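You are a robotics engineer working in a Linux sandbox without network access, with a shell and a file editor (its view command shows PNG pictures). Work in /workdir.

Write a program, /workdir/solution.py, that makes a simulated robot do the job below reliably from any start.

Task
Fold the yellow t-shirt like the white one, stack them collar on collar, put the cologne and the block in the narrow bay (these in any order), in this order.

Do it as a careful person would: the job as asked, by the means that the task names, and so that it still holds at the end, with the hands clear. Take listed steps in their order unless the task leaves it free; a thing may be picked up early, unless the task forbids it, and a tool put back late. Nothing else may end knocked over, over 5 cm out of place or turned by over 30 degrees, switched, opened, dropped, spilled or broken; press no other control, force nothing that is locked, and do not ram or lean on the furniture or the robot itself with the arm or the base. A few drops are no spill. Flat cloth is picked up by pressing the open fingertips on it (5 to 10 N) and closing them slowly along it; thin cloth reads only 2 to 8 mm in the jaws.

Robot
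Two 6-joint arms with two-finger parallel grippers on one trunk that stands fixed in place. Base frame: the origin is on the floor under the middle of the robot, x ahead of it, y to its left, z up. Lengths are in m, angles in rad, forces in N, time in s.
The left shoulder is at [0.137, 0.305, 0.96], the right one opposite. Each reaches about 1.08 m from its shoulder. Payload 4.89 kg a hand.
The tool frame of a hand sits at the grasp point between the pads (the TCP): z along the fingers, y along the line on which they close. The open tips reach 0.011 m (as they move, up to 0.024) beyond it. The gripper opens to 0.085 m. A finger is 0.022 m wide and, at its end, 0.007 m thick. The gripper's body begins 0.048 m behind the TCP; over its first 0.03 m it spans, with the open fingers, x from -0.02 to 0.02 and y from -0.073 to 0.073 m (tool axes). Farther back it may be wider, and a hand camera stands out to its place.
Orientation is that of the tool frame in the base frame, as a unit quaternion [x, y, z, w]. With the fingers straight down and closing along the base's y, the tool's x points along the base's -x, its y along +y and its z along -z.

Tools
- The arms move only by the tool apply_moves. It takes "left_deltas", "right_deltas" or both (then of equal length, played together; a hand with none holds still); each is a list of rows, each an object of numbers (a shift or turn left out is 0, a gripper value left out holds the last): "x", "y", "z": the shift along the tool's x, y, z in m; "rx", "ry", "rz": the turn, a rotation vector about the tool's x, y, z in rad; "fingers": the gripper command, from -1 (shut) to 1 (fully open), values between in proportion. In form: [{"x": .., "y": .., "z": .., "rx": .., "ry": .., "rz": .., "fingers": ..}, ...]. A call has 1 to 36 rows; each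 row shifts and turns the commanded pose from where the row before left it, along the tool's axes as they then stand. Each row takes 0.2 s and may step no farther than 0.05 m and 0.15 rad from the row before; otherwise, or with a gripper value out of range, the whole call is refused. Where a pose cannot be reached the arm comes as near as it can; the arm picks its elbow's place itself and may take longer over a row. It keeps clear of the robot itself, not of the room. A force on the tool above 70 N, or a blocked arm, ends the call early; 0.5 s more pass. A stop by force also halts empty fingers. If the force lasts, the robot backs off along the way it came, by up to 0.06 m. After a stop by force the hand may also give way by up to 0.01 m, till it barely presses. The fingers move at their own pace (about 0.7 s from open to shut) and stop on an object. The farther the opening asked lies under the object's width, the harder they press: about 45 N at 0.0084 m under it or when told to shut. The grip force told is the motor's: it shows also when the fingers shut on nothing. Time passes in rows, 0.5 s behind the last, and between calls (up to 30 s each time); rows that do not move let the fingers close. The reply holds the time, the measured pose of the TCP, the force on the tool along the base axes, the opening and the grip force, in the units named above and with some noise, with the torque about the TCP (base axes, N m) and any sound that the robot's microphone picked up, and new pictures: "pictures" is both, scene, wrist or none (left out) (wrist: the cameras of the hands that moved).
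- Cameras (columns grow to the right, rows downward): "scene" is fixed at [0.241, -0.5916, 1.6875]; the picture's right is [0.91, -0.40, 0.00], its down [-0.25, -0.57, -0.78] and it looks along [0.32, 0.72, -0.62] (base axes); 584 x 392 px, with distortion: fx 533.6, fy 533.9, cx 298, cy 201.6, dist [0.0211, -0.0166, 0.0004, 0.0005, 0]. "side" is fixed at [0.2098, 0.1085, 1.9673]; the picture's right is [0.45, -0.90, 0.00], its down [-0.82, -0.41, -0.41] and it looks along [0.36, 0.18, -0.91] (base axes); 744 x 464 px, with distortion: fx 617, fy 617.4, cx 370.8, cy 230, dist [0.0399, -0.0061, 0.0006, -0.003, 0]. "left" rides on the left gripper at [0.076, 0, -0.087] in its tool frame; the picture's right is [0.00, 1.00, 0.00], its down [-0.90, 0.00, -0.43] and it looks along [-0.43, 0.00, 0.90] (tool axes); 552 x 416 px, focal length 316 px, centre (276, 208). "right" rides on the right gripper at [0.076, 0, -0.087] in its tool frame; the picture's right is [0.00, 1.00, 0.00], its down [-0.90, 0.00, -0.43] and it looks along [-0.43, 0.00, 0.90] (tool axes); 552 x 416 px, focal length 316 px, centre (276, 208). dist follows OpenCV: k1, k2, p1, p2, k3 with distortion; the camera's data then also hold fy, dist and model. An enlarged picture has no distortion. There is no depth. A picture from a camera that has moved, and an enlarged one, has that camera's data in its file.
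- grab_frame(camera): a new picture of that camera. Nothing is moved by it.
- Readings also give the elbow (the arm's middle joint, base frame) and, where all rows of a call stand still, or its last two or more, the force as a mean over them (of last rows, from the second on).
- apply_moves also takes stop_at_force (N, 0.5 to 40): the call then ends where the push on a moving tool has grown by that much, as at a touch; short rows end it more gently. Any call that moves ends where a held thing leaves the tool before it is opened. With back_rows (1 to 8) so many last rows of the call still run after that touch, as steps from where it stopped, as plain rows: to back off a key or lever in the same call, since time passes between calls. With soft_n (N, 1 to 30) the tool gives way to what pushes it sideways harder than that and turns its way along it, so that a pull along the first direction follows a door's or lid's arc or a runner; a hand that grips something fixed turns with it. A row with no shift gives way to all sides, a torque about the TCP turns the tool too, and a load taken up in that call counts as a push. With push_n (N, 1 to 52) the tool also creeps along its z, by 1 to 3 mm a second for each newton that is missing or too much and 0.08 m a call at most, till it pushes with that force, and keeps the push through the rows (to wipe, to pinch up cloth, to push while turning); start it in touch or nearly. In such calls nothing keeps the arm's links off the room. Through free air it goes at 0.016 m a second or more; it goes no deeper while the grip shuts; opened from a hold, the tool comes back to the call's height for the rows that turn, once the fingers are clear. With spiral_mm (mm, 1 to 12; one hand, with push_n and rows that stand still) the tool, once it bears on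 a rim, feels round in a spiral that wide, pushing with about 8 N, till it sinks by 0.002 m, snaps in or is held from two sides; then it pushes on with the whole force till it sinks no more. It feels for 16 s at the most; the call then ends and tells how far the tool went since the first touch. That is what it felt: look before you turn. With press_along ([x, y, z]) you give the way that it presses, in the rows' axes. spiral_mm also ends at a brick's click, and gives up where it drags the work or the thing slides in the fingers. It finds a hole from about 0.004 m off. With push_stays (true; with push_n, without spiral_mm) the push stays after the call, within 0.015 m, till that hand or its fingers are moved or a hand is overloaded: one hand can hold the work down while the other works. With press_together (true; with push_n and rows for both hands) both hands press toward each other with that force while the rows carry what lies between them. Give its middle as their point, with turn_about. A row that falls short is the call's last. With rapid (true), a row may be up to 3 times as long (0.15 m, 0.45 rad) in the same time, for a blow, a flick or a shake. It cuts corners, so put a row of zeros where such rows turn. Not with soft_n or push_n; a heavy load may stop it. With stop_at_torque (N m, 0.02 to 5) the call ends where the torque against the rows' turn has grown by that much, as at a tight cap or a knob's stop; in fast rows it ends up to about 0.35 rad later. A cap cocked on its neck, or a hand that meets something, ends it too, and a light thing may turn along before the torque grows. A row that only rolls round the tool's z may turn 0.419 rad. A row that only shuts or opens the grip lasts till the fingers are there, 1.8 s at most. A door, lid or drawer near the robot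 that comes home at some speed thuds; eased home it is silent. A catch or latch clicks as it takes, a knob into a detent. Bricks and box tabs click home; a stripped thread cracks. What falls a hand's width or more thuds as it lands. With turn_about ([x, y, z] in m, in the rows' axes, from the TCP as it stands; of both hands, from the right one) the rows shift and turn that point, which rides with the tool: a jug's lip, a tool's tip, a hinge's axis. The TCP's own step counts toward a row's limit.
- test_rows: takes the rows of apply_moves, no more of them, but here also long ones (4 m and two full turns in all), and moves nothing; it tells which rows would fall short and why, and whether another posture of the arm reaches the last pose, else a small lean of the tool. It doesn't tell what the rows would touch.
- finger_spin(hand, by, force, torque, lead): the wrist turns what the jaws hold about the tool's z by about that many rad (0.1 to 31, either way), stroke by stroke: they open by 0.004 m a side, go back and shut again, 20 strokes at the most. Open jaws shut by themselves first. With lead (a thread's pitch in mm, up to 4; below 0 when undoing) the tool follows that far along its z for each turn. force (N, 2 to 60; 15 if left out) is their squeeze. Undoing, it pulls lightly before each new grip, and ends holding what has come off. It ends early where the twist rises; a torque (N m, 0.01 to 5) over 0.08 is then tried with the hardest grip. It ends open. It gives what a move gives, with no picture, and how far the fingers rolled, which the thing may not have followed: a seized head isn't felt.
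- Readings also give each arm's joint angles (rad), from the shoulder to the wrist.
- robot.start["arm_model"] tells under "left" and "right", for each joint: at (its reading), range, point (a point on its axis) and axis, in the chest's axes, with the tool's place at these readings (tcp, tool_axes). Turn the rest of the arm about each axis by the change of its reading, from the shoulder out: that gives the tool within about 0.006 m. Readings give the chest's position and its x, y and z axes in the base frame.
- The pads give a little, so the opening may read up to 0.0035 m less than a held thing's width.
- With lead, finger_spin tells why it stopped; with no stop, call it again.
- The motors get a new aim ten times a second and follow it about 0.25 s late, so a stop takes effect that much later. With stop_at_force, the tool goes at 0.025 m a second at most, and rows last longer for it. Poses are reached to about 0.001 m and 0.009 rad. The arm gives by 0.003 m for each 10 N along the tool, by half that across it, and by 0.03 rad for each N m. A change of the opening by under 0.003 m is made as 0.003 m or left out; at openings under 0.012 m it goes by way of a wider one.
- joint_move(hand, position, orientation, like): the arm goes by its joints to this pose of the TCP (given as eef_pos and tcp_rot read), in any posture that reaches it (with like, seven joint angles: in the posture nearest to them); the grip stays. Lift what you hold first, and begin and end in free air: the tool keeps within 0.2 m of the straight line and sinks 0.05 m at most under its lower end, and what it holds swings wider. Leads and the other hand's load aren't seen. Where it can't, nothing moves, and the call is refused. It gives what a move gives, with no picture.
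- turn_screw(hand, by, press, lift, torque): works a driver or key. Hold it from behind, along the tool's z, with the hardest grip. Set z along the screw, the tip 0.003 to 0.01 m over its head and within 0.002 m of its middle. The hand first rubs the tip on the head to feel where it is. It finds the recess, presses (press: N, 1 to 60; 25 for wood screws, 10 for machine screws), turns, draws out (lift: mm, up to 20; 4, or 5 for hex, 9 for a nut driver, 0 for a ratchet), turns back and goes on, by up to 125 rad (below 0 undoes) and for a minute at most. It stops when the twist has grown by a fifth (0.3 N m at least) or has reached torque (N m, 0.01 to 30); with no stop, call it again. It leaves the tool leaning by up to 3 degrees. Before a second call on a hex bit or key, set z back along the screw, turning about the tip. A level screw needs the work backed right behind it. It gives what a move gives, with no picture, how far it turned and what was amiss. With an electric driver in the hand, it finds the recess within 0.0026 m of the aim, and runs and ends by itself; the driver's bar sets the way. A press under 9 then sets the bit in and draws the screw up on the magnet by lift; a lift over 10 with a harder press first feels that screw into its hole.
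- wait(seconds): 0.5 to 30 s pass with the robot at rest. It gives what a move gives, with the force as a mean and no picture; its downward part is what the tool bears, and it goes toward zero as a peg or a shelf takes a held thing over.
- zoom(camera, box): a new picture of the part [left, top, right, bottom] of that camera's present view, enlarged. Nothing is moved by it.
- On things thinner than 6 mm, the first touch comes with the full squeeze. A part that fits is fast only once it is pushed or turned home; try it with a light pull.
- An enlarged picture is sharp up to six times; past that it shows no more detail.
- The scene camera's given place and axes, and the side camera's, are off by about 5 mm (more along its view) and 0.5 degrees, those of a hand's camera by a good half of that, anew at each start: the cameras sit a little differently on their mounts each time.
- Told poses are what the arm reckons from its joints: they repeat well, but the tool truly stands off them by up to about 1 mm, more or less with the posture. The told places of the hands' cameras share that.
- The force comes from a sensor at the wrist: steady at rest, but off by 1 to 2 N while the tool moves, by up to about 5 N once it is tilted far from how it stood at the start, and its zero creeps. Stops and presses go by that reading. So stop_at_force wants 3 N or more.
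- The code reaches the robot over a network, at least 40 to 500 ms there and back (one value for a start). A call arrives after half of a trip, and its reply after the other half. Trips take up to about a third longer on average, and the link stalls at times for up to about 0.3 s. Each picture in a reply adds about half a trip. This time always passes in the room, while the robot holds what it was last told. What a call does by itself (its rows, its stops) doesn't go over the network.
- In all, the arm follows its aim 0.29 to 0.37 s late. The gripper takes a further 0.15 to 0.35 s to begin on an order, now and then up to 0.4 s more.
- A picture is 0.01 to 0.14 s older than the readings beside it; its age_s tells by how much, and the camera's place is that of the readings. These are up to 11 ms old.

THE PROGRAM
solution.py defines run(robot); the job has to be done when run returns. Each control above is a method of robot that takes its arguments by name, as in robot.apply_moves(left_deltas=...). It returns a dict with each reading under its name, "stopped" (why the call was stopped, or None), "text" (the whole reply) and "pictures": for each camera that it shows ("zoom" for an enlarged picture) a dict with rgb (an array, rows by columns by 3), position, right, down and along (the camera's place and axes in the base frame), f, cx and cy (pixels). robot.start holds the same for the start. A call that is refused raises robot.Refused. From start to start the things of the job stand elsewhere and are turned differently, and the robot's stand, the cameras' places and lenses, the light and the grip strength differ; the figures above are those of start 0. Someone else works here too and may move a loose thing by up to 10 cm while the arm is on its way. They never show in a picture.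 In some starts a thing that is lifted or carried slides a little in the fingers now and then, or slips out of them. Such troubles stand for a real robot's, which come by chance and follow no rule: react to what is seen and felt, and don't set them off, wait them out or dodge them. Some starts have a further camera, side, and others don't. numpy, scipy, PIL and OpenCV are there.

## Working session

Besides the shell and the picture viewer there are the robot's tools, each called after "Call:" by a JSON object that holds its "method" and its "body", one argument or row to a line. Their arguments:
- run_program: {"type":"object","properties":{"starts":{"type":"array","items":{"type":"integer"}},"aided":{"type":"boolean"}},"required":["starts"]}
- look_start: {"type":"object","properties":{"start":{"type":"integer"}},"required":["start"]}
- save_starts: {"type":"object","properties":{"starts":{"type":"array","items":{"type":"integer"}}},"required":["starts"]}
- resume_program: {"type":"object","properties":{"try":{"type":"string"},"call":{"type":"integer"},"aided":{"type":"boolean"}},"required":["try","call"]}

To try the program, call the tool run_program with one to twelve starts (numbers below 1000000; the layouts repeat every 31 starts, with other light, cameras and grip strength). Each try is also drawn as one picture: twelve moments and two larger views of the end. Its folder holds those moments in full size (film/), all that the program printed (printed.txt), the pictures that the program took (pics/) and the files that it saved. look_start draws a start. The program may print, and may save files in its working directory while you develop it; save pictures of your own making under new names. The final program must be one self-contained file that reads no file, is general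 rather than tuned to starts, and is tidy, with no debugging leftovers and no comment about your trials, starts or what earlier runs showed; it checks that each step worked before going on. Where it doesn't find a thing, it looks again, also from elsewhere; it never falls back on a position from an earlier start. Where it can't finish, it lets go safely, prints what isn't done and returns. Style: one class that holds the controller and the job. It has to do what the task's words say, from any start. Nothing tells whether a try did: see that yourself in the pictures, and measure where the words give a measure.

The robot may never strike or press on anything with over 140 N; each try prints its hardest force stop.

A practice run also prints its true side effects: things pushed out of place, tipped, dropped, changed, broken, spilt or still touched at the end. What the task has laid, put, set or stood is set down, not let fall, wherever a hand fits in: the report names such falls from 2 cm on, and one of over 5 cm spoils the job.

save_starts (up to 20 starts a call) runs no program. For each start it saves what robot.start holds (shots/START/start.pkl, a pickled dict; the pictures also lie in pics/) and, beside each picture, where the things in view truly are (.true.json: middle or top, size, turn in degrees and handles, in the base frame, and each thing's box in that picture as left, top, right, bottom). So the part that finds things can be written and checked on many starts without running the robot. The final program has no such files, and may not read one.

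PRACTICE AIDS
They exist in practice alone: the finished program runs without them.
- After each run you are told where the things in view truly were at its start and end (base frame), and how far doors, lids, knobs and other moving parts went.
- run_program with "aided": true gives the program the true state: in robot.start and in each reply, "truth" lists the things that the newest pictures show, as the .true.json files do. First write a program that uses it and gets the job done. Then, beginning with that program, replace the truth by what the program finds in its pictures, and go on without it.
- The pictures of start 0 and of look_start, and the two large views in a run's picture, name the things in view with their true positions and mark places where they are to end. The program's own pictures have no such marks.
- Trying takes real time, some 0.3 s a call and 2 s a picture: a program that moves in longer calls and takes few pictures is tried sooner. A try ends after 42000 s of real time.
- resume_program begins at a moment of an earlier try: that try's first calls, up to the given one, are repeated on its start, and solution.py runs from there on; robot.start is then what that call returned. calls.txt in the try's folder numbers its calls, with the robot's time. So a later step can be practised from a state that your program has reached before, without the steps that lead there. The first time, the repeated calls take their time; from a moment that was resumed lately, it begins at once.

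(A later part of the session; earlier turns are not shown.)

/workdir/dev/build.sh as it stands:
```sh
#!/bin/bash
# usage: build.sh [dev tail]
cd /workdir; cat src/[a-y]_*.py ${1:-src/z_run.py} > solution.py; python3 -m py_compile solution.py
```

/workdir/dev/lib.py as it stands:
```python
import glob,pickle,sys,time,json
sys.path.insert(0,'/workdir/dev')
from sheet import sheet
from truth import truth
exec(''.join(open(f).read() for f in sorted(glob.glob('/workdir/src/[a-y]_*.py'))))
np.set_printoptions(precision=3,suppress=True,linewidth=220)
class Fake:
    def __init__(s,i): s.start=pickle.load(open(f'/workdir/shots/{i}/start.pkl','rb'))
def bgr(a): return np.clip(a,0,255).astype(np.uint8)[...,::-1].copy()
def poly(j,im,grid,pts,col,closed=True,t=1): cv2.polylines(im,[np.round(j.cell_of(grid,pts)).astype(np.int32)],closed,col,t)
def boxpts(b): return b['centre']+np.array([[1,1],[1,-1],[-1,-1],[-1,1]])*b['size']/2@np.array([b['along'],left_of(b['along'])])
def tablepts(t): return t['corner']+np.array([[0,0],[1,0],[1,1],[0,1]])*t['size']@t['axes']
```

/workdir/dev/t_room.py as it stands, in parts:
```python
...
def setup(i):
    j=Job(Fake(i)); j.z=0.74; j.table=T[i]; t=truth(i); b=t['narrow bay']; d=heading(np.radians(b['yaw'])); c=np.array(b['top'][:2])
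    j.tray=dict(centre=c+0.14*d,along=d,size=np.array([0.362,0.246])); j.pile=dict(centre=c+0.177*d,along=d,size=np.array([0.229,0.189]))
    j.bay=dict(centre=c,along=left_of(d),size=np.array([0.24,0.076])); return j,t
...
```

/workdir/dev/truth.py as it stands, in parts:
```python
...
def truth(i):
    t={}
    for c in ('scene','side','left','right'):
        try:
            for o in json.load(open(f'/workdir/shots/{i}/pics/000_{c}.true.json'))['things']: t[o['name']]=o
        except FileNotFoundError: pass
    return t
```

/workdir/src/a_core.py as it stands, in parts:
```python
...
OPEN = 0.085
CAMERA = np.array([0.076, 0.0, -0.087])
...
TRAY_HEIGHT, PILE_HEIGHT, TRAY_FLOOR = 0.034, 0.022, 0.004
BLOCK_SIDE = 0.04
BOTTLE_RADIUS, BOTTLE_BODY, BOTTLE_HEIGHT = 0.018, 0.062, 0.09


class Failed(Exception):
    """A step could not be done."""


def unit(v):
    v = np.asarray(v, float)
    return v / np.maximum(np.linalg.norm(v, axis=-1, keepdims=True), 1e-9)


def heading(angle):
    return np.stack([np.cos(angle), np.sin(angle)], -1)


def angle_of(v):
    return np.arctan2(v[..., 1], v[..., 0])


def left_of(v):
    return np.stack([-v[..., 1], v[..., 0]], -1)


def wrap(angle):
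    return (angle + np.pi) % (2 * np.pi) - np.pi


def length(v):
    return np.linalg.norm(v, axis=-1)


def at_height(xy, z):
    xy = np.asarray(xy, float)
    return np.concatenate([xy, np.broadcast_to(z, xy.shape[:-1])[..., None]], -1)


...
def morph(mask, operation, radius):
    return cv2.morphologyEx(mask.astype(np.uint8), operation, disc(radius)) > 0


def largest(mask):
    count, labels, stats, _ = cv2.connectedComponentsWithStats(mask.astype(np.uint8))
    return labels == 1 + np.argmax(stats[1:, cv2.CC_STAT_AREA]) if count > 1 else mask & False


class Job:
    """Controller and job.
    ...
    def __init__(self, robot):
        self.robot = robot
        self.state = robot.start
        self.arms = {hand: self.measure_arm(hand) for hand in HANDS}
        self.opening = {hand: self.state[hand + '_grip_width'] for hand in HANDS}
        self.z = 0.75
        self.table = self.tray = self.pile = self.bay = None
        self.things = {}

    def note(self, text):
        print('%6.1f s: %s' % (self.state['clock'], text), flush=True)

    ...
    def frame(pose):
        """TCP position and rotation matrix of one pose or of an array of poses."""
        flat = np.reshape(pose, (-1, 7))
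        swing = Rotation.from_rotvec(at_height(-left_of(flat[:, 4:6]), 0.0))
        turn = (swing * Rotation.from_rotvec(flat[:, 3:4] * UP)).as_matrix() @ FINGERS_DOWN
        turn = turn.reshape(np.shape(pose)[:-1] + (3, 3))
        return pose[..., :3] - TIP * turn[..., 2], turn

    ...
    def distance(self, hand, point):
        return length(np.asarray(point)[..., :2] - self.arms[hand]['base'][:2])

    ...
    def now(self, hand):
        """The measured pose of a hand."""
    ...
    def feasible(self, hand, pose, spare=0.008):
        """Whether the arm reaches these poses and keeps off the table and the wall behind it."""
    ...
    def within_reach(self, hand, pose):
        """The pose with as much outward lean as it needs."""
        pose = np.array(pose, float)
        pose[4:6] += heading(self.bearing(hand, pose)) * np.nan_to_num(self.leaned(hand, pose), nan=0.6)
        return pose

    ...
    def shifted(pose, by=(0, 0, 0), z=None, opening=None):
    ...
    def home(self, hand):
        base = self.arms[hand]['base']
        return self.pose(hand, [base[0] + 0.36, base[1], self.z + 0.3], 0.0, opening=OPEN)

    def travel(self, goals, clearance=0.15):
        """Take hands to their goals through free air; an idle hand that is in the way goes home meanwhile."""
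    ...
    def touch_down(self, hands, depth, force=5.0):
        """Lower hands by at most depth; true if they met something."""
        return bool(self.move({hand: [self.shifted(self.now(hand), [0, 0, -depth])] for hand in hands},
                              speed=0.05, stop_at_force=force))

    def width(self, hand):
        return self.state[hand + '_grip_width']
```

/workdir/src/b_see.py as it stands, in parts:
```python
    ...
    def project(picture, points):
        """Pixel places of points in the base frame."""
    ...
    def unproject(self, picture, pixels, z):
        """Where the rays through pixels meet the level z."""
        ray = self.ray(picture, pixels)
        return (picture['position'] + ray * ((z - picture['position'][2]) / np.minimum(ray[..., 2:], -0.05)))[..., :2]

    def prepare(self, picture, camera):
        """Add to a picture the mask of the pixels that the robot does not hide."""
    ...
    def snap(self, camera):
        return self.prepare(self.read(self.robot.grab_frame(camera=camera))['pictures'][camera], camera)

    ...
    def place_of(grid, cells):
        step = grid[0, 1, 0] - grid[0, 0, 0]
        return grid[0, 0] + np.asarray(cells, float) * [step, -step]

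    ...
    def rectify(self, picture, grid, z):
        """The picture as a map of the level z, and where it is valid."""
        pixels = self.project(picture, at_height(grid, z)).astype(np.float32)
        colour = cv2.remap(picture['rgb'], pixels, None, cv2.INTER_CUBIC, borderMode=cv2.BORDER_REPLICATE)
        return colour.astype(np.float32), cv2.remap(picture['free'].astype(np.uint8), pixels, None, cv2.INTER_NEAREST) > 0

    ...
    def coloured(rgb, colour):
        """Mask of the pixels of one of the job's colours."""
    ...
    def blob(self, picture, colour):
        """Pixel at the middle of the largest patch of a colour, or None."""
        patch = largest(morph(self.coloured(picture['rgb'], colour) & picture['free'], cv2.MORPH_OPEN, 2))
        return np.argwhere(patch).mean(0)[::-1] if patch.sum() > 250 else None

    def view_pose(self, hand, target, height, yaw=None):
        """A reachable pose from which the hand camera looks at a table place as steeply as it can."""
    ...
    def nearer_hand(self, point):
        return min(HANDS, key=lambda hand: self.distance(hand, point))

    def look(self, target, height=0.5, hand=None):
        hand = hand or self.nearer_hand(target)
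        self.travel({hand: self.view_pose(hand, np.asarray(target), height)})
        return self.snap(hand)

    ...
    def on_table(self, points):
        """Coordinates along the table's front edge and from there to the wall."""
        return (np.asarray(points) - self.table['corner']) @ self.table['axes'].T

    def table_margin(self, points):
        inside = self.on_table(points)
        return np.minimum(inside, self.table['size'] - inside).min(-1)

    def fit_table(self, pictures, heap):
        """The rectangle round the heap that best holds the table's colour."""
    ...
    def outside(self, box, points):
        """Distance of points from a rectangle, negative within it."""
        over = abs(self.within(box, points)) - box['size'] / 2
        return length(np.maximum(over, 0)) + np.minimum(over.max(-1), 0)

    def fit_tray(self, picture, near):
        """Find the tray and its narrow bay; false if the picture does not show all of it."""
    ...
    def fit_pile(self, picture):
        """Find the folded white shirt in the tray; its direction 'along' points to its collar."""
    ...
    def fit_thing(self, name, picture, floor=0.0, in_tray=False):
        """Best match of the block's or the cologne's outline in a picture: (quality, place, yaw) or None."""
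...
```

View /workdir/view/a.png

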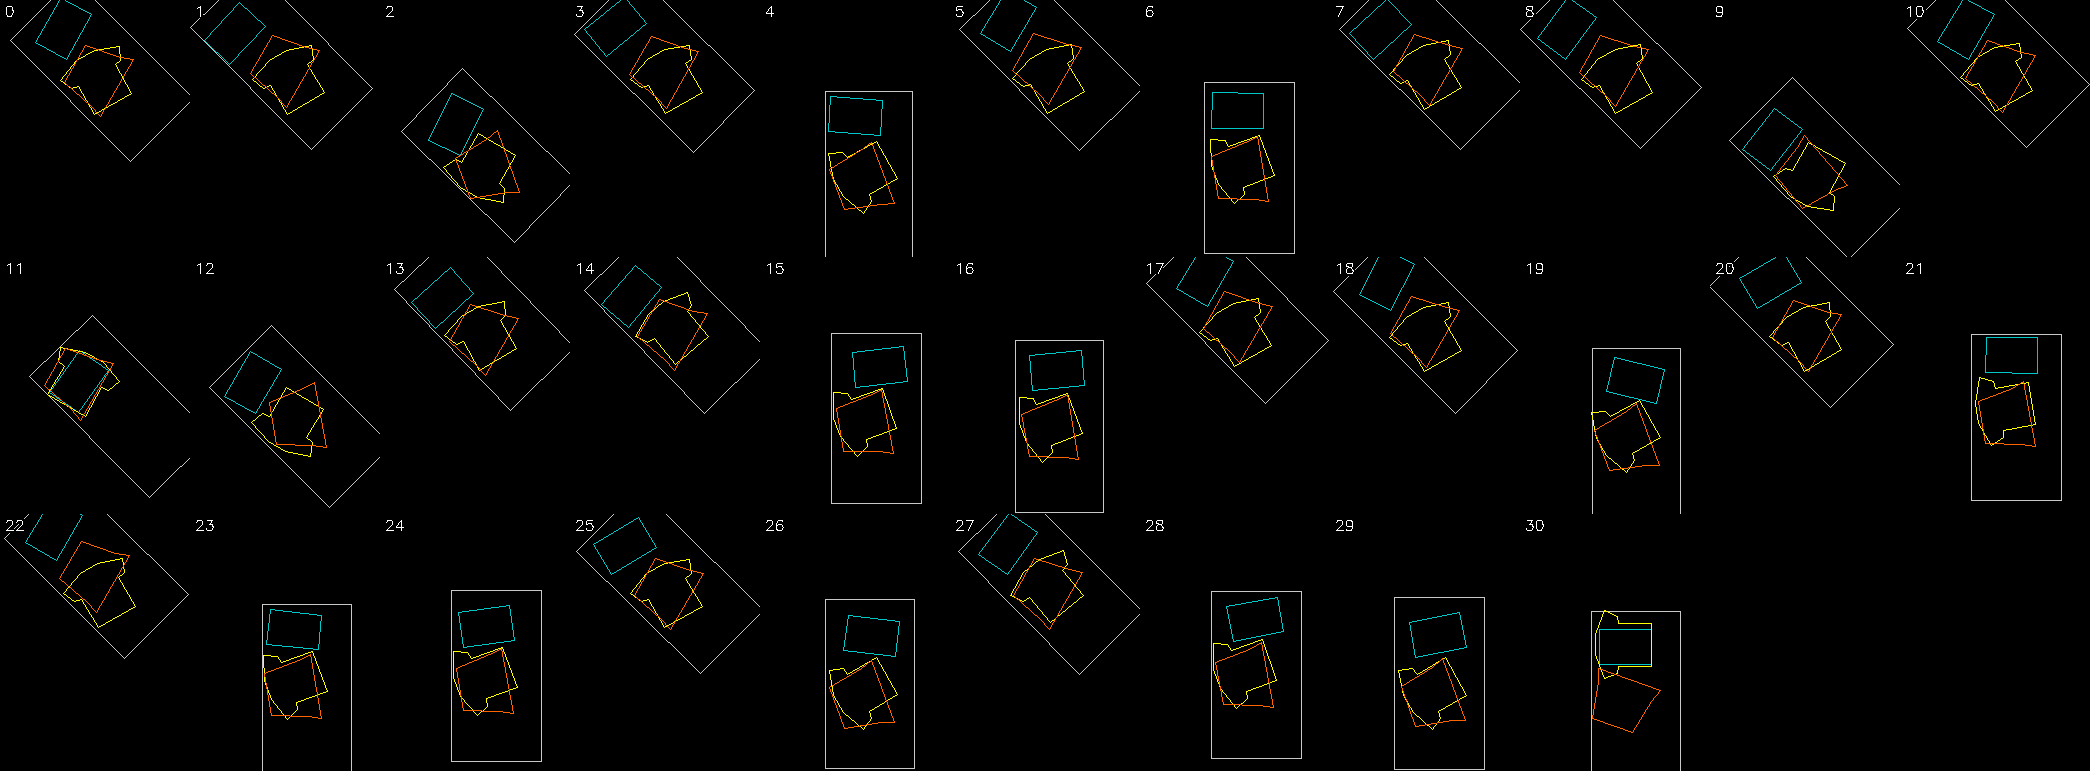

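```bash
cd /workdir; cat > src/c_things.py <<'E'

    # ---------------------------------------------------------------- survey

    def survey(self):
        """Find the table, its height, the tray and the loose things."""
        pictures = [self.prepare(picture, camera) for camera, picture in self.state['pictures'].items()]
        heap_view, heap_pixel = self.search('yellow', pictures)
        heap = self.unproject(heap_view, heap_pixel, self.z + 0.025)
        tray = self.unproject(*self.search('teal', pictures), self.z + 0.015)
        views = {self.nearer_hand(heap): heap}
        self.travel({hand: self.view_pose(hand, views[hand], 0.5) if hand in views else self.home(hand)
                     for hand in HANDS}, 0.26)
        close = self.snap(self.nearer_hand(heap))
        pixel = self.blob(close, 'yellow')
        if pixel is None:
            raise Failed('the yellow t-shirt is not where it seemed to be')
        rays = np.array([self.ray(heap_view, heap_pixel), self.ray(close, pixel)])
        if rays[0] @ rays[1] < 0.95:
            depths = np.linalg.lstsq(rays.T * [1, -1], close['position'] - heap_view['position'], rcond=None)[0]
            self.z = close['position'][2] + depths[1] * rays[1][2] - 0.03
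        self.shirt_at = self.unproject(close, pixel, self.z + 0.025)
        pictures += [close, self.look(tray, 0.45), self.snap('scene')]
        self.fit_table(pictures, self.shirt_at)
        self.fit_tray(pictures[-2], tray)
        self.feel_table(pictures[-3:-1])
        self.find_tray(tray, pictures[-2])
        far_end = self.shirt_at + 0.25 * unit(self.shirt_at - self.tray['centre'])
        pictures.append(self.look(far_end, 0.5))
        self.fit_table(pictures, self.shirt_at)
        for name in ('cologne', 'block'):
            self.find_thing(name, pictures[-1:] + [close])

    def search(self, colour, pictures):
        """A picture that shows a colour and the pixel; the hands look around if the fixed cameras do not."""
        for picture in pictures:
            if picture.get('dist') is not None and self.blob(picture, colour) is not None:
                return picture, self.blob(picture, colour)
        for bearing in (0.0, 0.5, -0.5):
            for hand in HANDS:
                picture = self.look(self.arms[hand]['base'][:2] + 0.75 * heading(bearing), 0.5, hand)
                if self.blob(picture, colour) is not None:
                    return picture, self.blob(picture, colour)
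        raise Failed('nothing %s in sight' % colour)

    def feel_table(self, pictures):
        """Take the table's height by touching a bare place of it."""
        grid = self.grid(self.shirt_at, 1.2, 0.005)
        bare = np.zeros(grid.shape[:2], bool)
        for picture in pictures:
            rgb, valid = self.rectify(picture, grid, self.z)
            plain = np.ptp(rgb, axis=-1) < 0.2 * rgb.max(-1)
            bare |= morph(valid & plain & (self.table_margin(grid) > 0), cv2.MORPH_ERODE, 8)
        room = ndimage.distance_transform_edt(bare) * 0.005 + 0.04
        if self.tray:
            room = np.minimum(room, self.outside(self.tray, grid))
        reach = np.minimum(*(self.distance(hand, grid) for hand in HANDS))
        worth = np.where(bare & (self.on_table(grid)[..., 1] < self.table['size'][1] - 0.2), np.minimum(room, 0.12), -1)
        spot = grid[np.unravel_index((worth - np.maximum(reach - 0.85, 0) - 0.01 * reach).argmax(), worth.shape)]
        hand = self.nearer_hand(spot)
        above = self.pose(hand, at_height(spot, self.z + 0.06), self.bearing(hand, spot), opening=0.0)
        self.travel({hand: self.within_reach(hand, above)})
        if not self.touch_down([hand], 0.12):
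            raise Failed('the table was not felt')
        self.z = self.now(hand)[2] + 0.0003 * self.state[hand + '_force'][2]
        self.note('the table is %.3f m high' % self.z)

    def find_tray(self, near, picture=None):
        """Measure tray, bay and white shirt, looking again from other places until a picture shows them well."""
        for height, shift in ((0.45, 0.0), (0.52, 0.0), (0.5, 0.08), (0.5, -0.08), (0.42, 0.0)):
            picture = picture or self.look(near + shift * self.table['axes'][1], height)
            if self.fit_tray(picture, near) and self.fit_pile(picture):
                return
            near, picture = self.tray['centre'] if self.tray else near, None
        raise Failed('the tray with the white t-shirt was not found')

    def find_thing(self, name, pictures=()):
        """Locate the block or the cologne on the table, looking along all of it if need be."""
        places = [self.things[name]['place']] if name in self.things else []
        places += [self.table['corner'] + self.table['size'] * [u, v] @ self.table['axes']
                   for v in (0.35, 0.7) for u in (0.6, 0.85, 0.35, 0.1)]
        pictures, best = list(pictures), None
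        while pictures or places:
            picture = pictures.pop(0) if pictures else self.look(places.pop(0), 0.45)
            fit = self.fit_thing(name, picture)
            if fit and (best is None or fit[0] > best[0]):
                best = fit
            if best and best[0] > 0.6:
                self.things[name] = dict(place=best[1], yaw=best[2])
                return
        raise Failed('the %s was not found standing on the table' % name)

    # ---------------------------------------------------------------- the cologne and the block

    def clearance(self, poses, ignore=None):
        """Least distance of fingers, knuckles and camera from the tray and the loose things."""
        tcp, turn = self.frame(poses)
        gap = poses[..., 6, None, None] / 2
        fixed = np.array([[x, side * y, z] for side in (-1, 1) for x in (-1, 1) for x, y, z in (
            (0.011 * x, 0.008, 0.022), (0.011 * x, 0.016, -0.012), (0.02 * x, 0.034, -0.05))]
            + [CAMERA + [0.02, y, 0.015] for y in (-0.025, 0.025)] + [[0.045, 0, -0.15], [0.045, 0, -0.22]])
        spread = np.sign(fixed[:, 1:2]) * (np.arange(len(fixed)) < 12)[:, None] * [0, 1, 0]
        points = tcp[..., None, :] + np.einsum('...ij,...kj->...ki', turn, fixed + gap * spread)
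        height = points[..., 2] - self.z
        gaps = [np.maximum(self.outside(self.tray, points[..., :2]), height - TRAY_HEIGHT)] if ignore != 'tray' else []
        for name, thing in self.things.items():
            if name != ignore:
                top = BLOCK_SIDE if name == 'block' else BOTTLE_HEIGHT
                gaps.append(np.maximum(length(points[..., :2] - thing['place']) - 0.028, height - top))
        return np.min(gaps, axis=(0, -1)) if gaps else np.ones(poses.shape[:-1])

    def upright_poses(self, hand, place, z, yaws, tilts, opening):
        """All combinations of yaws and tilts at one place."""
        yaws, tilts = np.meshgrid(self.bearing(hand, place) + wrap(yaws - self.bearing(hand, place)), tilts, indexing='ij')
        poses = np.zeros(yaws.shape + (7,))
        poses[..., :3], poses[..., 3], poses[..., 6] = at_height(place, z), yaws, opening
        poses[..., 4:6] = tilts[..., None] * heading(yaws)
        return poses

    def plan_carry(self, name, hand, goal, in_bay=False):
        """Grip and set-down poses with the same tilt, so that the thing stays upright; (cost, grip, set-down)."""
        thing, tilts = self.things[name], np.arange(0.0, 0.66, 0.05)
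        any_yaw = np.radians(np.arange(0, 360, 10))
        z, size = (0.011, BLOCK_SIDE) if name == 'block' else (0.03, 2 * BOTTLE_RADIUS)
        grips = self.upright_poses(hand, thing['place'], self.z + z,
                                   thing['yaw'] + np.arange(4) * np.pi / 2 if name == 'block' else any_yaw, tilts, size + 0.026)
        downs = self.upright_poses(hand, goal, self.z + z + in_bay * TRAY_FLOOR,
                                   angle_of(self.tray['along']) + any_yaw, tilts, size + 0.012)

        def cost(poses, room):
            lifted = poses + np.eye(7)[2] * 0.06
            good = self.feasible(hand, poses) & self.feasible(hand, lifted) & (room > 0.003)
            turn = abs(poses[..., 3] - self.bearing(hand, poses))
            return np.where(good, 0.08 * turn + 25 * np.maximum(0.025 - room, 0), np.inf)

        pick = cost(grips, self.clearance(grips, name)) + tilts
        if self.shirt_outline is not None and not in_bay:
            tips = grips[..., None, :2] + left_of(heading(grips[..., None, 3])) * (size / 2 + 0.018) * [[1], [-1]]
            pick += 25 * np.maximum(0.025 - length(tips[..., None, :] - self.shirt_outline).min((-1, -2)), 0)
        if in_bay:
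            others = {other: thing for other, thing in self.things.items() if other != name}
            self.things, known = others, self.things
            put = cost(downs, self.clearance(downs, 'tray'))
            self.things = known
            askew = abs(heading(downs[..., 3]) @ self.bay['along'])
            put += np.where(askew < 0.55, askew, np.inf)
        else:
            put = cost(downs, self.clearance(downs, name))
        tilt = (pick.min(0) + put.min(0)).argmin()
        return (pick[:, tilt].min() + put[:, tilt].min(),
                grips[pick[:, tilt].argmin(), tilt], downs[put[:, tilt].argmin(), tilt])

    def carry(self, name, goal, in_bay=False):
        """Pick up the block or the cologne and stand it at the goal; false if the grip failed or was lost."""
        size = BLOCK_SIDE if name == 'block' else 2 * BOTTLE_RADIUS
        for _ in range(4):
            (cost, grip, down), hand = min(((self.plan_carry(name, h, goal, in_bay), h) for h in HANDS),
                                           key=lambda plan: plan[0][0])
            if not np.isfinite(cost):
                raise Failed('no hand can take the %s there' % name)
            above = self.shifted(grip, z=self.z + (0.1 if name == 'block' else 0.125), opening=OPEN)
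            self.travel({hand: self.within_reach(hand, above)})
            fit, before = self.fit_thing(name, self.snap(hand)), self.things[name]['place']
            if not fit or fit[0] < 0.6:
                self.find_thing(name)
                continue
            self.things[name] = dict(place=fit[1], yaw=fit[2])
            if length(fit[1] - before) < 0.015:
                break
        else:
            return False
        cost, grip, down = self.plan_carry(name, hand, goal, in_bay)
        if not np.isfinite(cost):
            return False
        self.move({hand: [self.within_reach(hand, self.shifted(grip, z=above[2] - 0.02))]})
        if self.move({hand: [self.shifted(grip, [0, 0, 0.05]), grip]}, stop_at_force=8):
            self.let_go(hand, grip[6])
            return False
        self.move({hand: [self.shifted(grip, opening=size - 0.012)]}, rest=4)
        self.move({hand: [self.shifted(grip, [0, 0, 0.02], opening=size - 0.012)]})
        if not size - 0.008 < self.width(hand) < size + 0.005:
            self.touch_down([hand], 0.02)
            self.let_go(hand, grip[6])
            return False
        way = self.carry_route(name, hand, grip, down)
        self.move({hand: [self.shifted(pose, opening=size - 0.012) for pose in way]}, speed=0.15)
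        held = self.width(hand) > size - 0.01
        if held:
            self.move({hand: [self.shifted(down, [0, 0, -0.008], opening=size - 0.012)]}, speed=0.05, stop_at_force=4)
            held = self.width(hand) > size - 0.01
        self.things[name] = dict(place=self.now(hand)[:2], yaw=self.things[name]['yaw'] + down[3] - grip[3])
        self.let_go(hand, down[6])
        return held

    def carry_route(self, name, hand, grip, down):
        """Poses for a carried thing: low over the bare table, higher over what lies in the way."""
        poses = np.linspace(grip, down, int(length(down[:2] - grip[:2]) / 0.03) + 2)
        poses[:, 4:6] = length(grip[4:6]) * heading(poses[:, 3])
        places, rise = poses[:, :2], np.full(len(poses), 0.02)
        rise[self.outside(self.tray, places) < 0.06] = TRAY_HEIGHT + 0.025
        if self.shirt_outline is not None:
            rise[length(places[:, None] - self.shirt_outline).min(1) < 0.075] = self.shirt_top + 0.02
        for other, thing in self.things.items():
            if other != name:
                top = (BLOCK_SIDE if other == 'block' else BOTTLE_HEIGHT) + 0.02
                rise = np.where(length(places - thing['place']) < 0.085, np.maximum(rise, top), rise)
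        poses[:, 2] = grip[2] + ndimage.maximum_filter1d(rise, 3)
        return [*poses, self.shifted(down, [0, 0, 0.022])]

    def let_go(self, hand, opening):
        """Open the jaws, then lift the hand clear."""
        pose = self.shifted(self.now(hand), opening=opening)
        self.move({hand: [pose]}, rest=3)
        self.move({hand: [self.shifted(pose, [0, 0, 0.04]), self.within_reach(hand, self.shifted(pose, z=self.z + 0.15))]})

    def clear_work_area(self):
        """Park the cologne and the block where neither the shirt nor the hands will touch them."""
        busy = [self.shirt_outline[::4], np.linspace(self.shirt_at, self.pile['centre'], 6)]
        for side in (1, -1):
            plan = self.plan_lay(HEM_HOLD, side, things=False)
            busy += [plan['cover']] + [point + back * unit(self.arms[hand]['base'][:2] - point) for back in (0.1, 0.2)
                                       for hand in HANDS for point in [np.array(plan[hand])]]
        busy = np.concatenate(busy)
        spots = self.grid(self.shirt_at, 2.0, 0.02).reshape(-1, 2)
        spots = spots[(self.table_margin(spots) > 0.045) & (self.outside(self.tray, spots) > 0.055)]
        reach = {hand: self.distance(hand, spots) for hand in HANDS}
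        fetchable = np.any([(reach[h] < 0.97) & (reach[h] > 0.35) for h in HANDS
                            if self.distance(h, self.bay['centre']) < 0.95], 0)
        room = np.minimum(length(spots[:, None] - busy).min(1), 0.2)
        for name in sorted(self.things, key=lambda n: length(self.things[n]['place'] - self.shirt_at), reverse=True):
            for _ in range(4):
                place = self.things[name]['place']
                other, = (thing['place'] for n, thing in self.things.items() if n != name)
                worth = np.where(fetchable & (length(spots - other) > 0.11), room - 0.06 * length(spots - place), -1)
                ready = min(self.plan_carry(name, hand, self.bay['centre'], True)[0] for hand in HANDS) < np.inf
                if ready and length(place - busy).min() > min(0.15, room[worth.argmax()] - 0.025):
                    break
                goal = next((spots[i] for i in np.argsort(-worth)[:200]
                             if min(self.plan_carry(name, hand, spots[i])[0] for hand in HANDS) < 1.0), None)
                if goal is None:
                    break
                self.note('parking the %s' % name)
                if self.carry(name, goal):
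                    break
                self.find_thing(name)
E
cat > src/d_cloth.py <<'E'

    # ---------------------------------------------------------------- seeing the shirt

    def see_shirt(self):
        """A map of the yellow shirt from above, pieced together from as many views as it takes."""
        hand = self.nearer_hand(self.shirt_at)
        self.travel({h: self.view_pose(h, self.shirt_at, 0.52) if h == hand else self.home(h) for h in HANDS}, 0.1)
        picture = self.snap(hand)
        if self.blob(picture, 'yellow') is None:
            self.shirt_at = self.unproject(*self.search('yellow', [self.snap('scene')]), self.z + 0.01)
            picture = self.look(self.shirt_at, 0.52)
            hand = self.nearer_hand(self.shirt_at)
        grid = self.grid(self.shirt_at, 0.9, MAP_STEP)
        rgb, valid = self.rectify(picture, grid, self.z + 0.004)
        for _ in range(4):
            mask = self.shirt_mask(rgb, valid)
            if not mask.any():
                raise Failed('the yellow t-shirt is out of sight')
            self.sharpen(hand, picture, grid, rgb, mask)
            cut = morph(mask, cv2.MORPH_DILATE, 4) & ~valid
            if cut.sum() < 40:
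                break
            picture = self.look(grid[largest(cut)].mean(0), 0.52, hand)
            more, seen = self.rectify(picture, grid, self.z + 0.004)
            rgb[seen & ~valid] = more[seen & ~valid]
            valid |= seen
        mask = self.shirt_mask(rgb, valid)
        outline = max(cv2.findContours(mask.astype(np.uint8), cv2.RETR_EXTERNAL, cv2.CHAIN_APPROX_NONE)[0], key=len)
        outline = self.place_of(grid, outline[:, 0])
        self.shirt_at, self.shirt_outline = grid[mask].mean(0), outline[::8]
        return dict(grid=grid, rgb=rgb, mask=mask, outline=outline, area=mask.sum() * MAP_STEP ** 2)

    def shirt_mask(self, rgb, valid):
        yellow = morph(self.coloured(rgb, 'yellow') & valid, cv2.MORPH_OPEN, 2)
        yellow |= self.coloured(rgb, 'orange') & valid & morph(yellow, cv2.MORPH_CLOSE, 25)
        return ndimage.binary_fill_holes(largest(morph(yellow, cv2.MORPH_CLOSE, 1)))

    def sharpen(self, hand, picture, grid, rgb, mask):
        """Redraw the shirt's part of the map from an enlarged picture."""
        pixels = self.project(picture, at_height(grid[mask][::20], self.z))
        size = np.array(picture['rgb'].shape[1::-1])
        box = np.concatenate([np.clip(pixels.min(0) - 12, 0, size - 40), np.clip(pixels.max(0) + 12, 40, size)])
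        zoomed = self.prepare(self.robot.zoom(camera=hand, box=[int(v) for v in box])['pictures']['zoom'], hand)
        more, seen = self.rectify(zoomed, grid, self.z + 0.004)
        rgb[seen] = more[seen]

    # ---------------------------------------------------------------- handling cloth

    def pinch_pose(self, hand, place, across=None, opening=0.04, strictness=1.0):
        """(cost, pose) for pinching the cloth at a place, with the jaws closing along 'across' if they can."""
        yaws = (0.0 if across is None else angle_of(across)) + np.radians(np.arange(0, 360, 7.5))
        tilts = np.arange(-0.5, 0.76, 0.05)
        poses = self.upright_poses(hand, place, self.z + 0.002, yaws, tilts, opening)
        room = self.clearance(poses)
        cost = 0.6 * abs(tilts) + 0.1 * abs(poses[..., 3] - self.bearing(hand, place)) + 30 * np.maximum(0.015 - room, 0)
        if across is not None:
            cost += strictness * 2 * np.arcsin(np.minimum(abs(heading(poses[..., 3]) @ unit(across)), 1)) ** 2
        cost[~self.feasible(hand, poses, 0.005) | (room < 0.003)] = np.inf
        best = np.unravel_index(cost.argmin(), cost.shape)
        return cost[best], poses[best]

    def pinch(self, poses, thickness=0.012):
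        """Press the open fingertips on the cloth and close them along it; true if all hands hold cloth."""
        self.travel({hand: self.shifted(pose, z=self.z + thickness + 0.004) for hand, pose in poses.items()}, 0.1)
        for hand in poses:
            self.touch_down([hand], thickness + 0.012)
        paths = {}
        for hand, pose in poses.items():
            down = self.now(hand)
            paths[hand] = [self.shifted(down, [0, 0, rise], opening=pose[6] * part)
                           for rise, part in ((-0.0012, 1.0), (-0.0008, 0.7), (-0.0003, 0.4), (0.0, 0.1), (0.0, 0.0))]
        self.move(paths, rest=3)
        return all(self.holds_cloth(hand) for hand in poses)

    def holds_cloth(self, hand):
        return self.width(hand) > 0.0008

    def release(self, hands, opening=0.045, away=None):
        """Open the jaws and draw the hands up, each along its 'away' first."""
        paths = {}
        for hand in hands:
            pose = self.shifted(self.now(hand), opening=opening)
            step = away[hand] if away else np.zeros(2)
            paths[hand] = [pose] * 5 + [self.shifted(pose, [*step, 0.02]), self.shifted(pose, [*step, 0.1])]
        self.move(paths)

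    def drag(self, place, goal, hand):
        """Pull the cloth at a place across the table to the goal."""
        cost, pose = self.pinch_pose(hand, place)
        if not np.isfinite(cost):
            raise Failed('the shirt is out of reach')
        if self.pinch({hand: pose}, 0.03):
            shut = self.shifted(pose, opening=0.0)
            end = self.pose(hand, at_height(goal, self.z + 0.012), pose[3], opening=0.0)
            self.move({hand: [self.shifted(shut, z=self.z + 0.04), self.within_reach(hand, self.shifted(end, z=self.z + 0.04)),
                              self.within_reach(hand, end)]}, speed=0.18)
            self.shirt_at = self.shirt_at + (goal - place) / 2
        self.release([hand])

    def bring_within_reach(self, place, hand):
        """Let the other hand pull a place of the cloth to where this hand can pinch it."""
        helper, = set(HANDS) - {hand}
        spots = self.grid(place, 1.2, 0.01).reshape(-1, 2)
        spots = spots[(self.table_margin(spots) > 0.05) & (self.outside(self.tray, spots) > 0.06)
                      & (self.distance(helper, spots) < 1.02)]
        cost = length(spots - place) + 5 * np.maximum(self.distance(hand, spots) - 0.985, 0)
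        self.note('pulling the shirt within reach of the %s hand' % hand)
        self.drag(place, spots[cost.argmin()], helper)

    def plan_lay(self, hold, side=None, span=None, things=True):
        """Where two hands best lay down a hanging shirt; side tells to which side of their line it comes to lie."""
        span = span or hold['span']
        half = np.array(hold['half'])
        shape = np.concatenate([half, half[::-1] * [1, -1]])
        shape = np.concatenate([np.linspace(a, b, 4)[:-1] for a, b in zip(shape, np.roll(shape, -1, 0))] + [[shape.mean(0)]])
        inner = shape * [1, 0] + np.clip(shape, -0.15, 0.15) * [0, 1]
        ends = self.grid(self.table['corner'] + self.table['size'] / 2 @ self.table['axes'], 1.4, 0.02).reshape(-1, 2)
        ends = ends[(self.table_margin(ends) > 0) & (self.outside(self.tray, ends) > 0.02)
                    & (np.maximum(*(self.distance(hand, ends) for hand in HANDS)) < 1.25)]
        best = dict(slack=-np.inf)
        for angle in np.radians(np.arange(0, 360, 6)):
            axes = np.array([heading(angle), left_of(heading(angle))])
            for sign in (side,) if side else (1, -1):
                across = {'left': sign * axes[1], 'right': -sign * axes[1]}
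                if (across['left'] @ unit(self.arms['left']['base'] - self.arms['right']['base'])[:2]) < 0.2:
                    continue
                last = {hand: ends + across[hand] * span / 2 for hand in HANDS}
                first = {hand: last[hand] - hold['travel'] * axes[0] for hand in HANDS}
                slack = np.min([np.minimum(1.045 - self.distance(hand, last[hand]), 1.055 - self.distance(hand, first[hand]))
                                for hand in HANDS], 0)
                for along, out in hold['next']:
                    for hand in HANDS:
                        slack = np.minimum(slack, 1.045 - self.distance(hand, ends + along * axes[0] + out * across[hand]))
                keep = np.flatnonzero(slack > best['slack'])
                if not len(keep):
                    continue
                cover = ends[keep, None] + shape @ axes
                limits = [slack[keep], self.table_margin(cover).min(1) + 0.02, self.outside(self.tray, cover).min(1),
                          self.table_margin(ends[keep, None] + inner @ axes).min(1) - 0.01,
                          1.03 - np.minimum(*(self.distance(hand, cover) for hand in HANDS)).max(1)]
                limits += [self.table['size'][1] - 0.08 - self.on_table(points[hand][keep])[:, 1]
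                           for points in (first, last) for hand in HANDS]
                if things:
                    limits += [length(cover - thing['place']).min(1) - 0.05 for thing in self.things.values()]
                worst = np.min(limits, 0)
                i = worst.argmax()
                if worst[i] > best['slack']:
                    best = dict(slack=worst[i], side=sign, along=axes[0], cover=cover[i],
                                **{hand: (first[hand][keep[i]], last[hand][keep[i]]) for hand in HANDS})
        return best

    def spread(self, poses, hold, side=None):
        """Lift the shirt with both hands, pull it taut between them and lay it down flat."""
        span = length(poses['left'][:2] - poses['right'][:2])
        plan = self.plan_lay(hold, side)
        if not self.pinch(poses, hold['thickness']):
            self.release(HANDS)
            return False
        line = angle_of(poses['left'][:2] - poses['right'][:2])
        top = self.z + hold['hang']

        def held(places, z):
            turn = wrap(angle_of(places['left'] - places['right']) - line)
            result = {}
            for hand in HANDS:
                pose = self.pose(hand, at_height(places[hand], z), 0.0, opening=0.0)
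                pose[3] += np.clip(poses[hand][3] + turn - self.bearing(hand, pose), -2.6, 2.6) + self.bearing(hand, pose)
                pose[4:6] = 0.25 * unit(sum(places.values()) / 2 - places[hand])
                result[hand] = self.within_reach(hand, pose)
            return result

        def narrowed(places, width):
            far = max(HANDS, key=lambda hand: self.distance(hand, places[hand]))
            return {hand: places[far] + unit(places[hand] - places[far]) * width for hand in HANDS}

        def play(*stages, **options):
            return self.move({hand: [stage[hand] for stage in stages] for hand in HANDS}, **options)

        start = {hand: plan[hand][0] for hand in HANDS}
        loose = narrowed(start, min(span - 0.02, hold['span']))
        halfway = {hand: 0.7 * poses[hand][:2] + 0.3 * loose[hand] for hand in HANDS}
        play({hand: self.shifted(self.now(hand), [0, 0, 0.03]) for hand in HANDS},
             held(halfway, self.z + 0.6 * hold['hang']), held(loose, top))
        apart = unit(start['left'] - start['right'])
        stretch = (hold['longest'] - length(loose['left'] - loose['right'])) / 2
        play({hand: self.shifted(self.now(hand), apart * sign * stretch) for hand, sign in zip(HANDS, (1, -1))},
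             stop_at_force=3.5)
        span = length(self.now('left')[:2] - self.now('right')[:2]) - 0.012
        self.note('the shirt hangs %.2f m wide' % span)
        plan = self.plan_lay(hold, plan['side'], span)
        stages = [held({hand: plan[hand][0] * (1 - part) + plan[hand][1] * part for hand in HANDS},
                       top - drop * (hold['hang'] - 0.014)) for part, drop in ((0, 0), (0.2, 0.2), (0.6, 0.58), (0.96, 0.95), (1, 1))]
        play(*stages)
        held_on = all(self.holds_cloth(hand) for hand in HANDS)
        self.release(HANDS, away={hand: 0.01 * plan['along'] for hand in HANDS})
        self.shirt_at, self.shirt_top = plan['cover'][-1], 0.04
        return held_on
E
python3 - <<'E'
p='/workdir/src/a_core.py'; s=open(p).read()
s=s.replace("""BOTTLE_RADIUS, BOTTLE_BODY, BOTTLE_HEIGHT = 0.018, 0.062, 0.09
""","""BOTTLE_RADIUS, BOTTLE_BODY, BOTTLE_HEIGHT = 0.018, 0.062, 0.09
MAP_STEP = 0.001

# Two ways to hang the shirt between the hands. 'half' is half of the outline that it covers once it is laid down,
# 'next' are the places that the hands must reach afterwards, both from the middle between the hands.
WIDE_HOLD = dict(span=0.41, longest=0.5, hang=0.36, travel=0.3, thickness=0.03, next=[(-0.28, 0.13)],
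                 half=[(0.02, 0.23), (-0.08, 0.2), (-0.31, 0.15)])
HEM_HOLD = dict(span=0.26, longest=0.31, hang=0.41, travel=0.35, thickness=0.012, next=[],
                half=[(0.02, 0.15), (-0.22, 0.15), (-0.23, 0.2), (-0.32, 0.24), (-0.38, 0.07)])
""").replace("""        self.things = {}
""","""        self.things = {}
        self.shirt_at = self.shirt_outline = None
        self.shirt_top = 0.08
""")
open(p,'w').write(s)
p='/workdir/src/d_cloth.py'; s=open(p).read()
s=s.replace("pose[3] += np.clip(","pose[3] = np.clip(")
open(p,'w').write(s)
E
cat > dev/devjob.py <<'E'


import time, pickle, traceback
np.set_printoptions(precision=3, suppress=True, linewidth=200)
class Dev(Job):
    def __init__(s, robot):
        s.t0=time.time(); s.truth={}; s.n=0; Job.__init__(s, robot); s.read(robot.start)
    def read(s, reply):
        t=reply.get('truth')
        if t:
            for o in (t['things'] if isinstance(t,dict) else t): s.truth[o['name']]=o
        if reply.get('stopped') and 'as much as was asked' not in reply['stopped']: print('      STOP',reply['stopped'][:150])
        if 'left_eef_pos' in reply and len(reply['text'].split('clock:')[0])>3 and not reply.get('stopped'): print('      TEXT',reply['text'].split('clock:')[0][:200])
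        return Job.read(s, reply)
    def note(s, text): print('%6.1f|%4.0f %s'%(s.state['clock'],time.time()-s.t0,text), flush=True)
    def move(s, paths, **kw):
        r=Job.move(s, paths, **kw)
        if not r:
            for h in paths:
                e=length(s.now(h)[:3]-paths[h][-1][:3])
                if e>0.012: s.note('  off by %.3f %s at %s'%(e,h,paths[h][-1]))
        return r
    def pinch(s, poses, *a, **k):
        r=Job.pinch(s, poses, *a, **k); s.note('  pinch '+' '.join('%s %s w%.4f F%.1f'%(h,s.now(h)[:6],s.width(h),s.state[h+'_force'][2]) for h in poses)); return r
    def see_shirt(s):
        v=Job.see_shirt(s); s.n+=1; y=s.truth.get('yellow t-shirt')
        pickle.dump(dict(centre=v['grid'].mean((0,1)),rgb=np.clip(v['rgb'],0,255).astype(np.uint8),mask=np.packbits(v['mask']),truth=y,table=s.table,tray=s.tray,pile=s.pile,things=s.things,z=s.z,clock=s.state['clock']),open('see%02d.pkl'%s.n,'wb'))
        s.note('  see%02d area %.4f %s'%(s.n,v['area'],(y['lies_open'],y['top_z']) if y else '')); return v
    def report(s):
        T=s.truth
        for n,t in s.things.items():
            if n in T: print('   ',n,t['place'],'err',t['place']-T[n]['centre'][:2],'tilt',T[n]['tilt'])
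        if 'narrow bay' in T: print('    bay err',s.bay['centre']-T['narrow bay']['top'][:2],s.bay['size'],'pile err',s.pile['centre']-T['folded white t-shirt']['centre'][:2],s.pile['size'],'%.1f'%(np.degrees(angle_of(s.pile['along']))-T['narrow bay']['yaw']),'table',s.table['corner'],s.table['size'])
E
cat > dev/e4.py <<'E'
def run(robot):
    j=Dev(robot); j.survey(); j.report(); j.see_shirt(); j.clear_work_area(); j.see_shirt(); j.report()
E
cat dev/devjob.py dev/e4.py > dev/tail.py; dev/build.sh dev/tail.py
cat > dev/t_plan.py <<'E'
from t_room import *
for i in (0,2,11,13,19,30):
    j,t=setup(i); 
    for h,n in((WIDE_HOLD,'wide'),(HEM_HOLD,'hem')):
        for s in(1,-1):
            t0=time.time(); p=j.plan_lay(h,s); print(i,n,s,'%.3f'%p['slack'],p['along'],np.ravel(p['left']),np.ravel(p['right']),'%.2fs'%(time.time()-t0))
    for n in('cologne','block'): j.things[n]=dict(place=np.array(t[n]['centre'][:2]),yaw=np.radians(t[n]['yaw']))
    for n in j.things:
        t0=time.time(); print('   ',n,[ '%.2f'%j.plan_carry(n,h,j.bay['centre'],True)[0] for h in HANDS],'%.3fs'%(time.time()-t0))
E
python3 dev/t_plan.py
```

```text
0 wide 1 0.049 [ 0.809 -0.588] [0.752 0.625 0.995 0.449] [0.511 0.294 0.754 0.117] 0.09s
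0 wide -1 0.061 [-0.669  0.743] [1.048 0.397 0.847 0.62 ] [0.743 0.123 0.542 0.346] 0.04s
0 hem 1 0.041 [ 0.588 -0.809] [0.794 0.563 1.    0.28 ] [0.584 0.41  0.789 0.127] 0.16s
0 hem -1 0.047 [-0.809  0.588] [0.994 0.363 0.711 0.568] [0.841 0.152 0.558 0.358] 0.06s
    cologne ['0.26', 'inf'] 0.024s
    block ['0.07', 'inf'] 0.016s
2 wide 1 0.001 [0.978 0.208] [ 0.683 -0.12   0.977 -0.058] [ 0.769 -0.521  1.062 -0.459] 0.10s
2 wide -1 0.017 [-0.669 -0.743] [ 0.788 -0.038  0.587 -0.261] [ 1.093 -0.312  0.892 -0.535] 0.06s
2 hem 1 0.001 [0.407 0.914] [ 0.638 -0.365  0.781 -0.045] [ 0.876 -0.471  1.018 -0.151] 0.17s
2 hem -1 0.003 [-0.809 -0.588] [ 0.886 -0.027  0.603 -0.233] [ 1.039 -0.238  0.756 -0.443] 0.08s
    cologne ['inf', '0.05'] 0.021s
    block ['inf', '0.29'] 0.011s
11 wide 1 -0.024 [0.995 0.105] [ 0.727 -0.004  1.025  0.028] [ 0.77  -0.411  1.068 -0.38 ] 0.10s
11 wide -1 -0.015 [-0.669 -0.743] [ 0.815  0.004  0.615 -0.219] [ 1.12  -0.27   0.919 -0.493] 0.05s
11 hem 1 -0.033 [0.5   0.866] [ 0.639 -0.274  0.814  0.029] [ 0.864 -0.404  1.039 -0.101] 0.16s
11 hem -1 -0.028 [-0.809 -0.588] [ 0.914  0.015  0.63  -0.191] [ 1.066 -0.196  0.783 -0.401] 0.06s
    cologne ['inf', '0.03'] 0.019s
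    block ['inf', 'inf'] 0.011s
13 wide 1 0.021 [ 0.809 -0.588] [0.79  0.639 1.033 0.463] [0.549 0.307 0.792 0.131] 0.06s
13 wide -1 0.039 [-0.588  0.809] [1.075 0.375 0.898 0.617] [0.743 0.134 0.567 0.376] 0.02s
13 hem 1 0.019 [ 0.669 -0.743] [0.795 0.604 1.029 0.344] [0.602 0.43  0.836 0.17 ] 0.11s
13 hem -1 0.017 [-0.809  0.588] [1.032 0.356 0.749 0.562] [0.879 0.146 0.596 0.352] 0.04s
    cologne ['0.05', 'inf'] 0.021s
    block ['0.82', 'inf'] 0.011s
19 wide 1 0.007 [0.978 0.208] [ 0.637 -0.208  0.931 -0.146] [ 0.722 -0.609  1.016 -0.547] 0.07s
19 wide -1 0.007 [-1.  0.] [ 0.953 -0.061  0.653 -0.061] [ 0.953 -0.471  0.653 -0.471] 0.03s
19 hem 1 -0.004 [0.208 0.978] [ 0.693 -0.421  0.766 -0.079] [ 0.948 -0.475  1.02  -0.133] 0.10s
19 hem -1 -0.008 [-0.208 -0.978] [ 0.719 -0.097  0.646 -0.439] [ 0.973 -0.151  0.9   -0.493] 0.04s
    cologne ['inf', '0.17'] 0.020s
    block ['inf', '0.10'] 0.011s
30 wide 1 0.001 [0.208 0.978] [ 0.571 -0.44   0.633 -0.147] [ 0.972 -0.526  1.034 -0.232] 0.06s
30 wide -1 0.003 [-0.208 -0.978] [ 0.696 -0.153  0.633 -0.447] [ 1.097 -0.239  1.034 -0.532] 0.03s
30 hem 1 -0.008 [0.809 0.588] [ 0.634 -0.39   0.917 -0.184] [ 0.787 -0.6    1.07  -0.395] 0.08s
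30 hem -1 -0.020 [-0.407 -0.914] [ 0.777 -0.157  0.635 -0.477] [ 1.015 -0.263  0.873 -0.582] 0.04s
    cologne ['inf', '0.04'] 0.019s
    block ['inf', '0.09'] 0.011s
```

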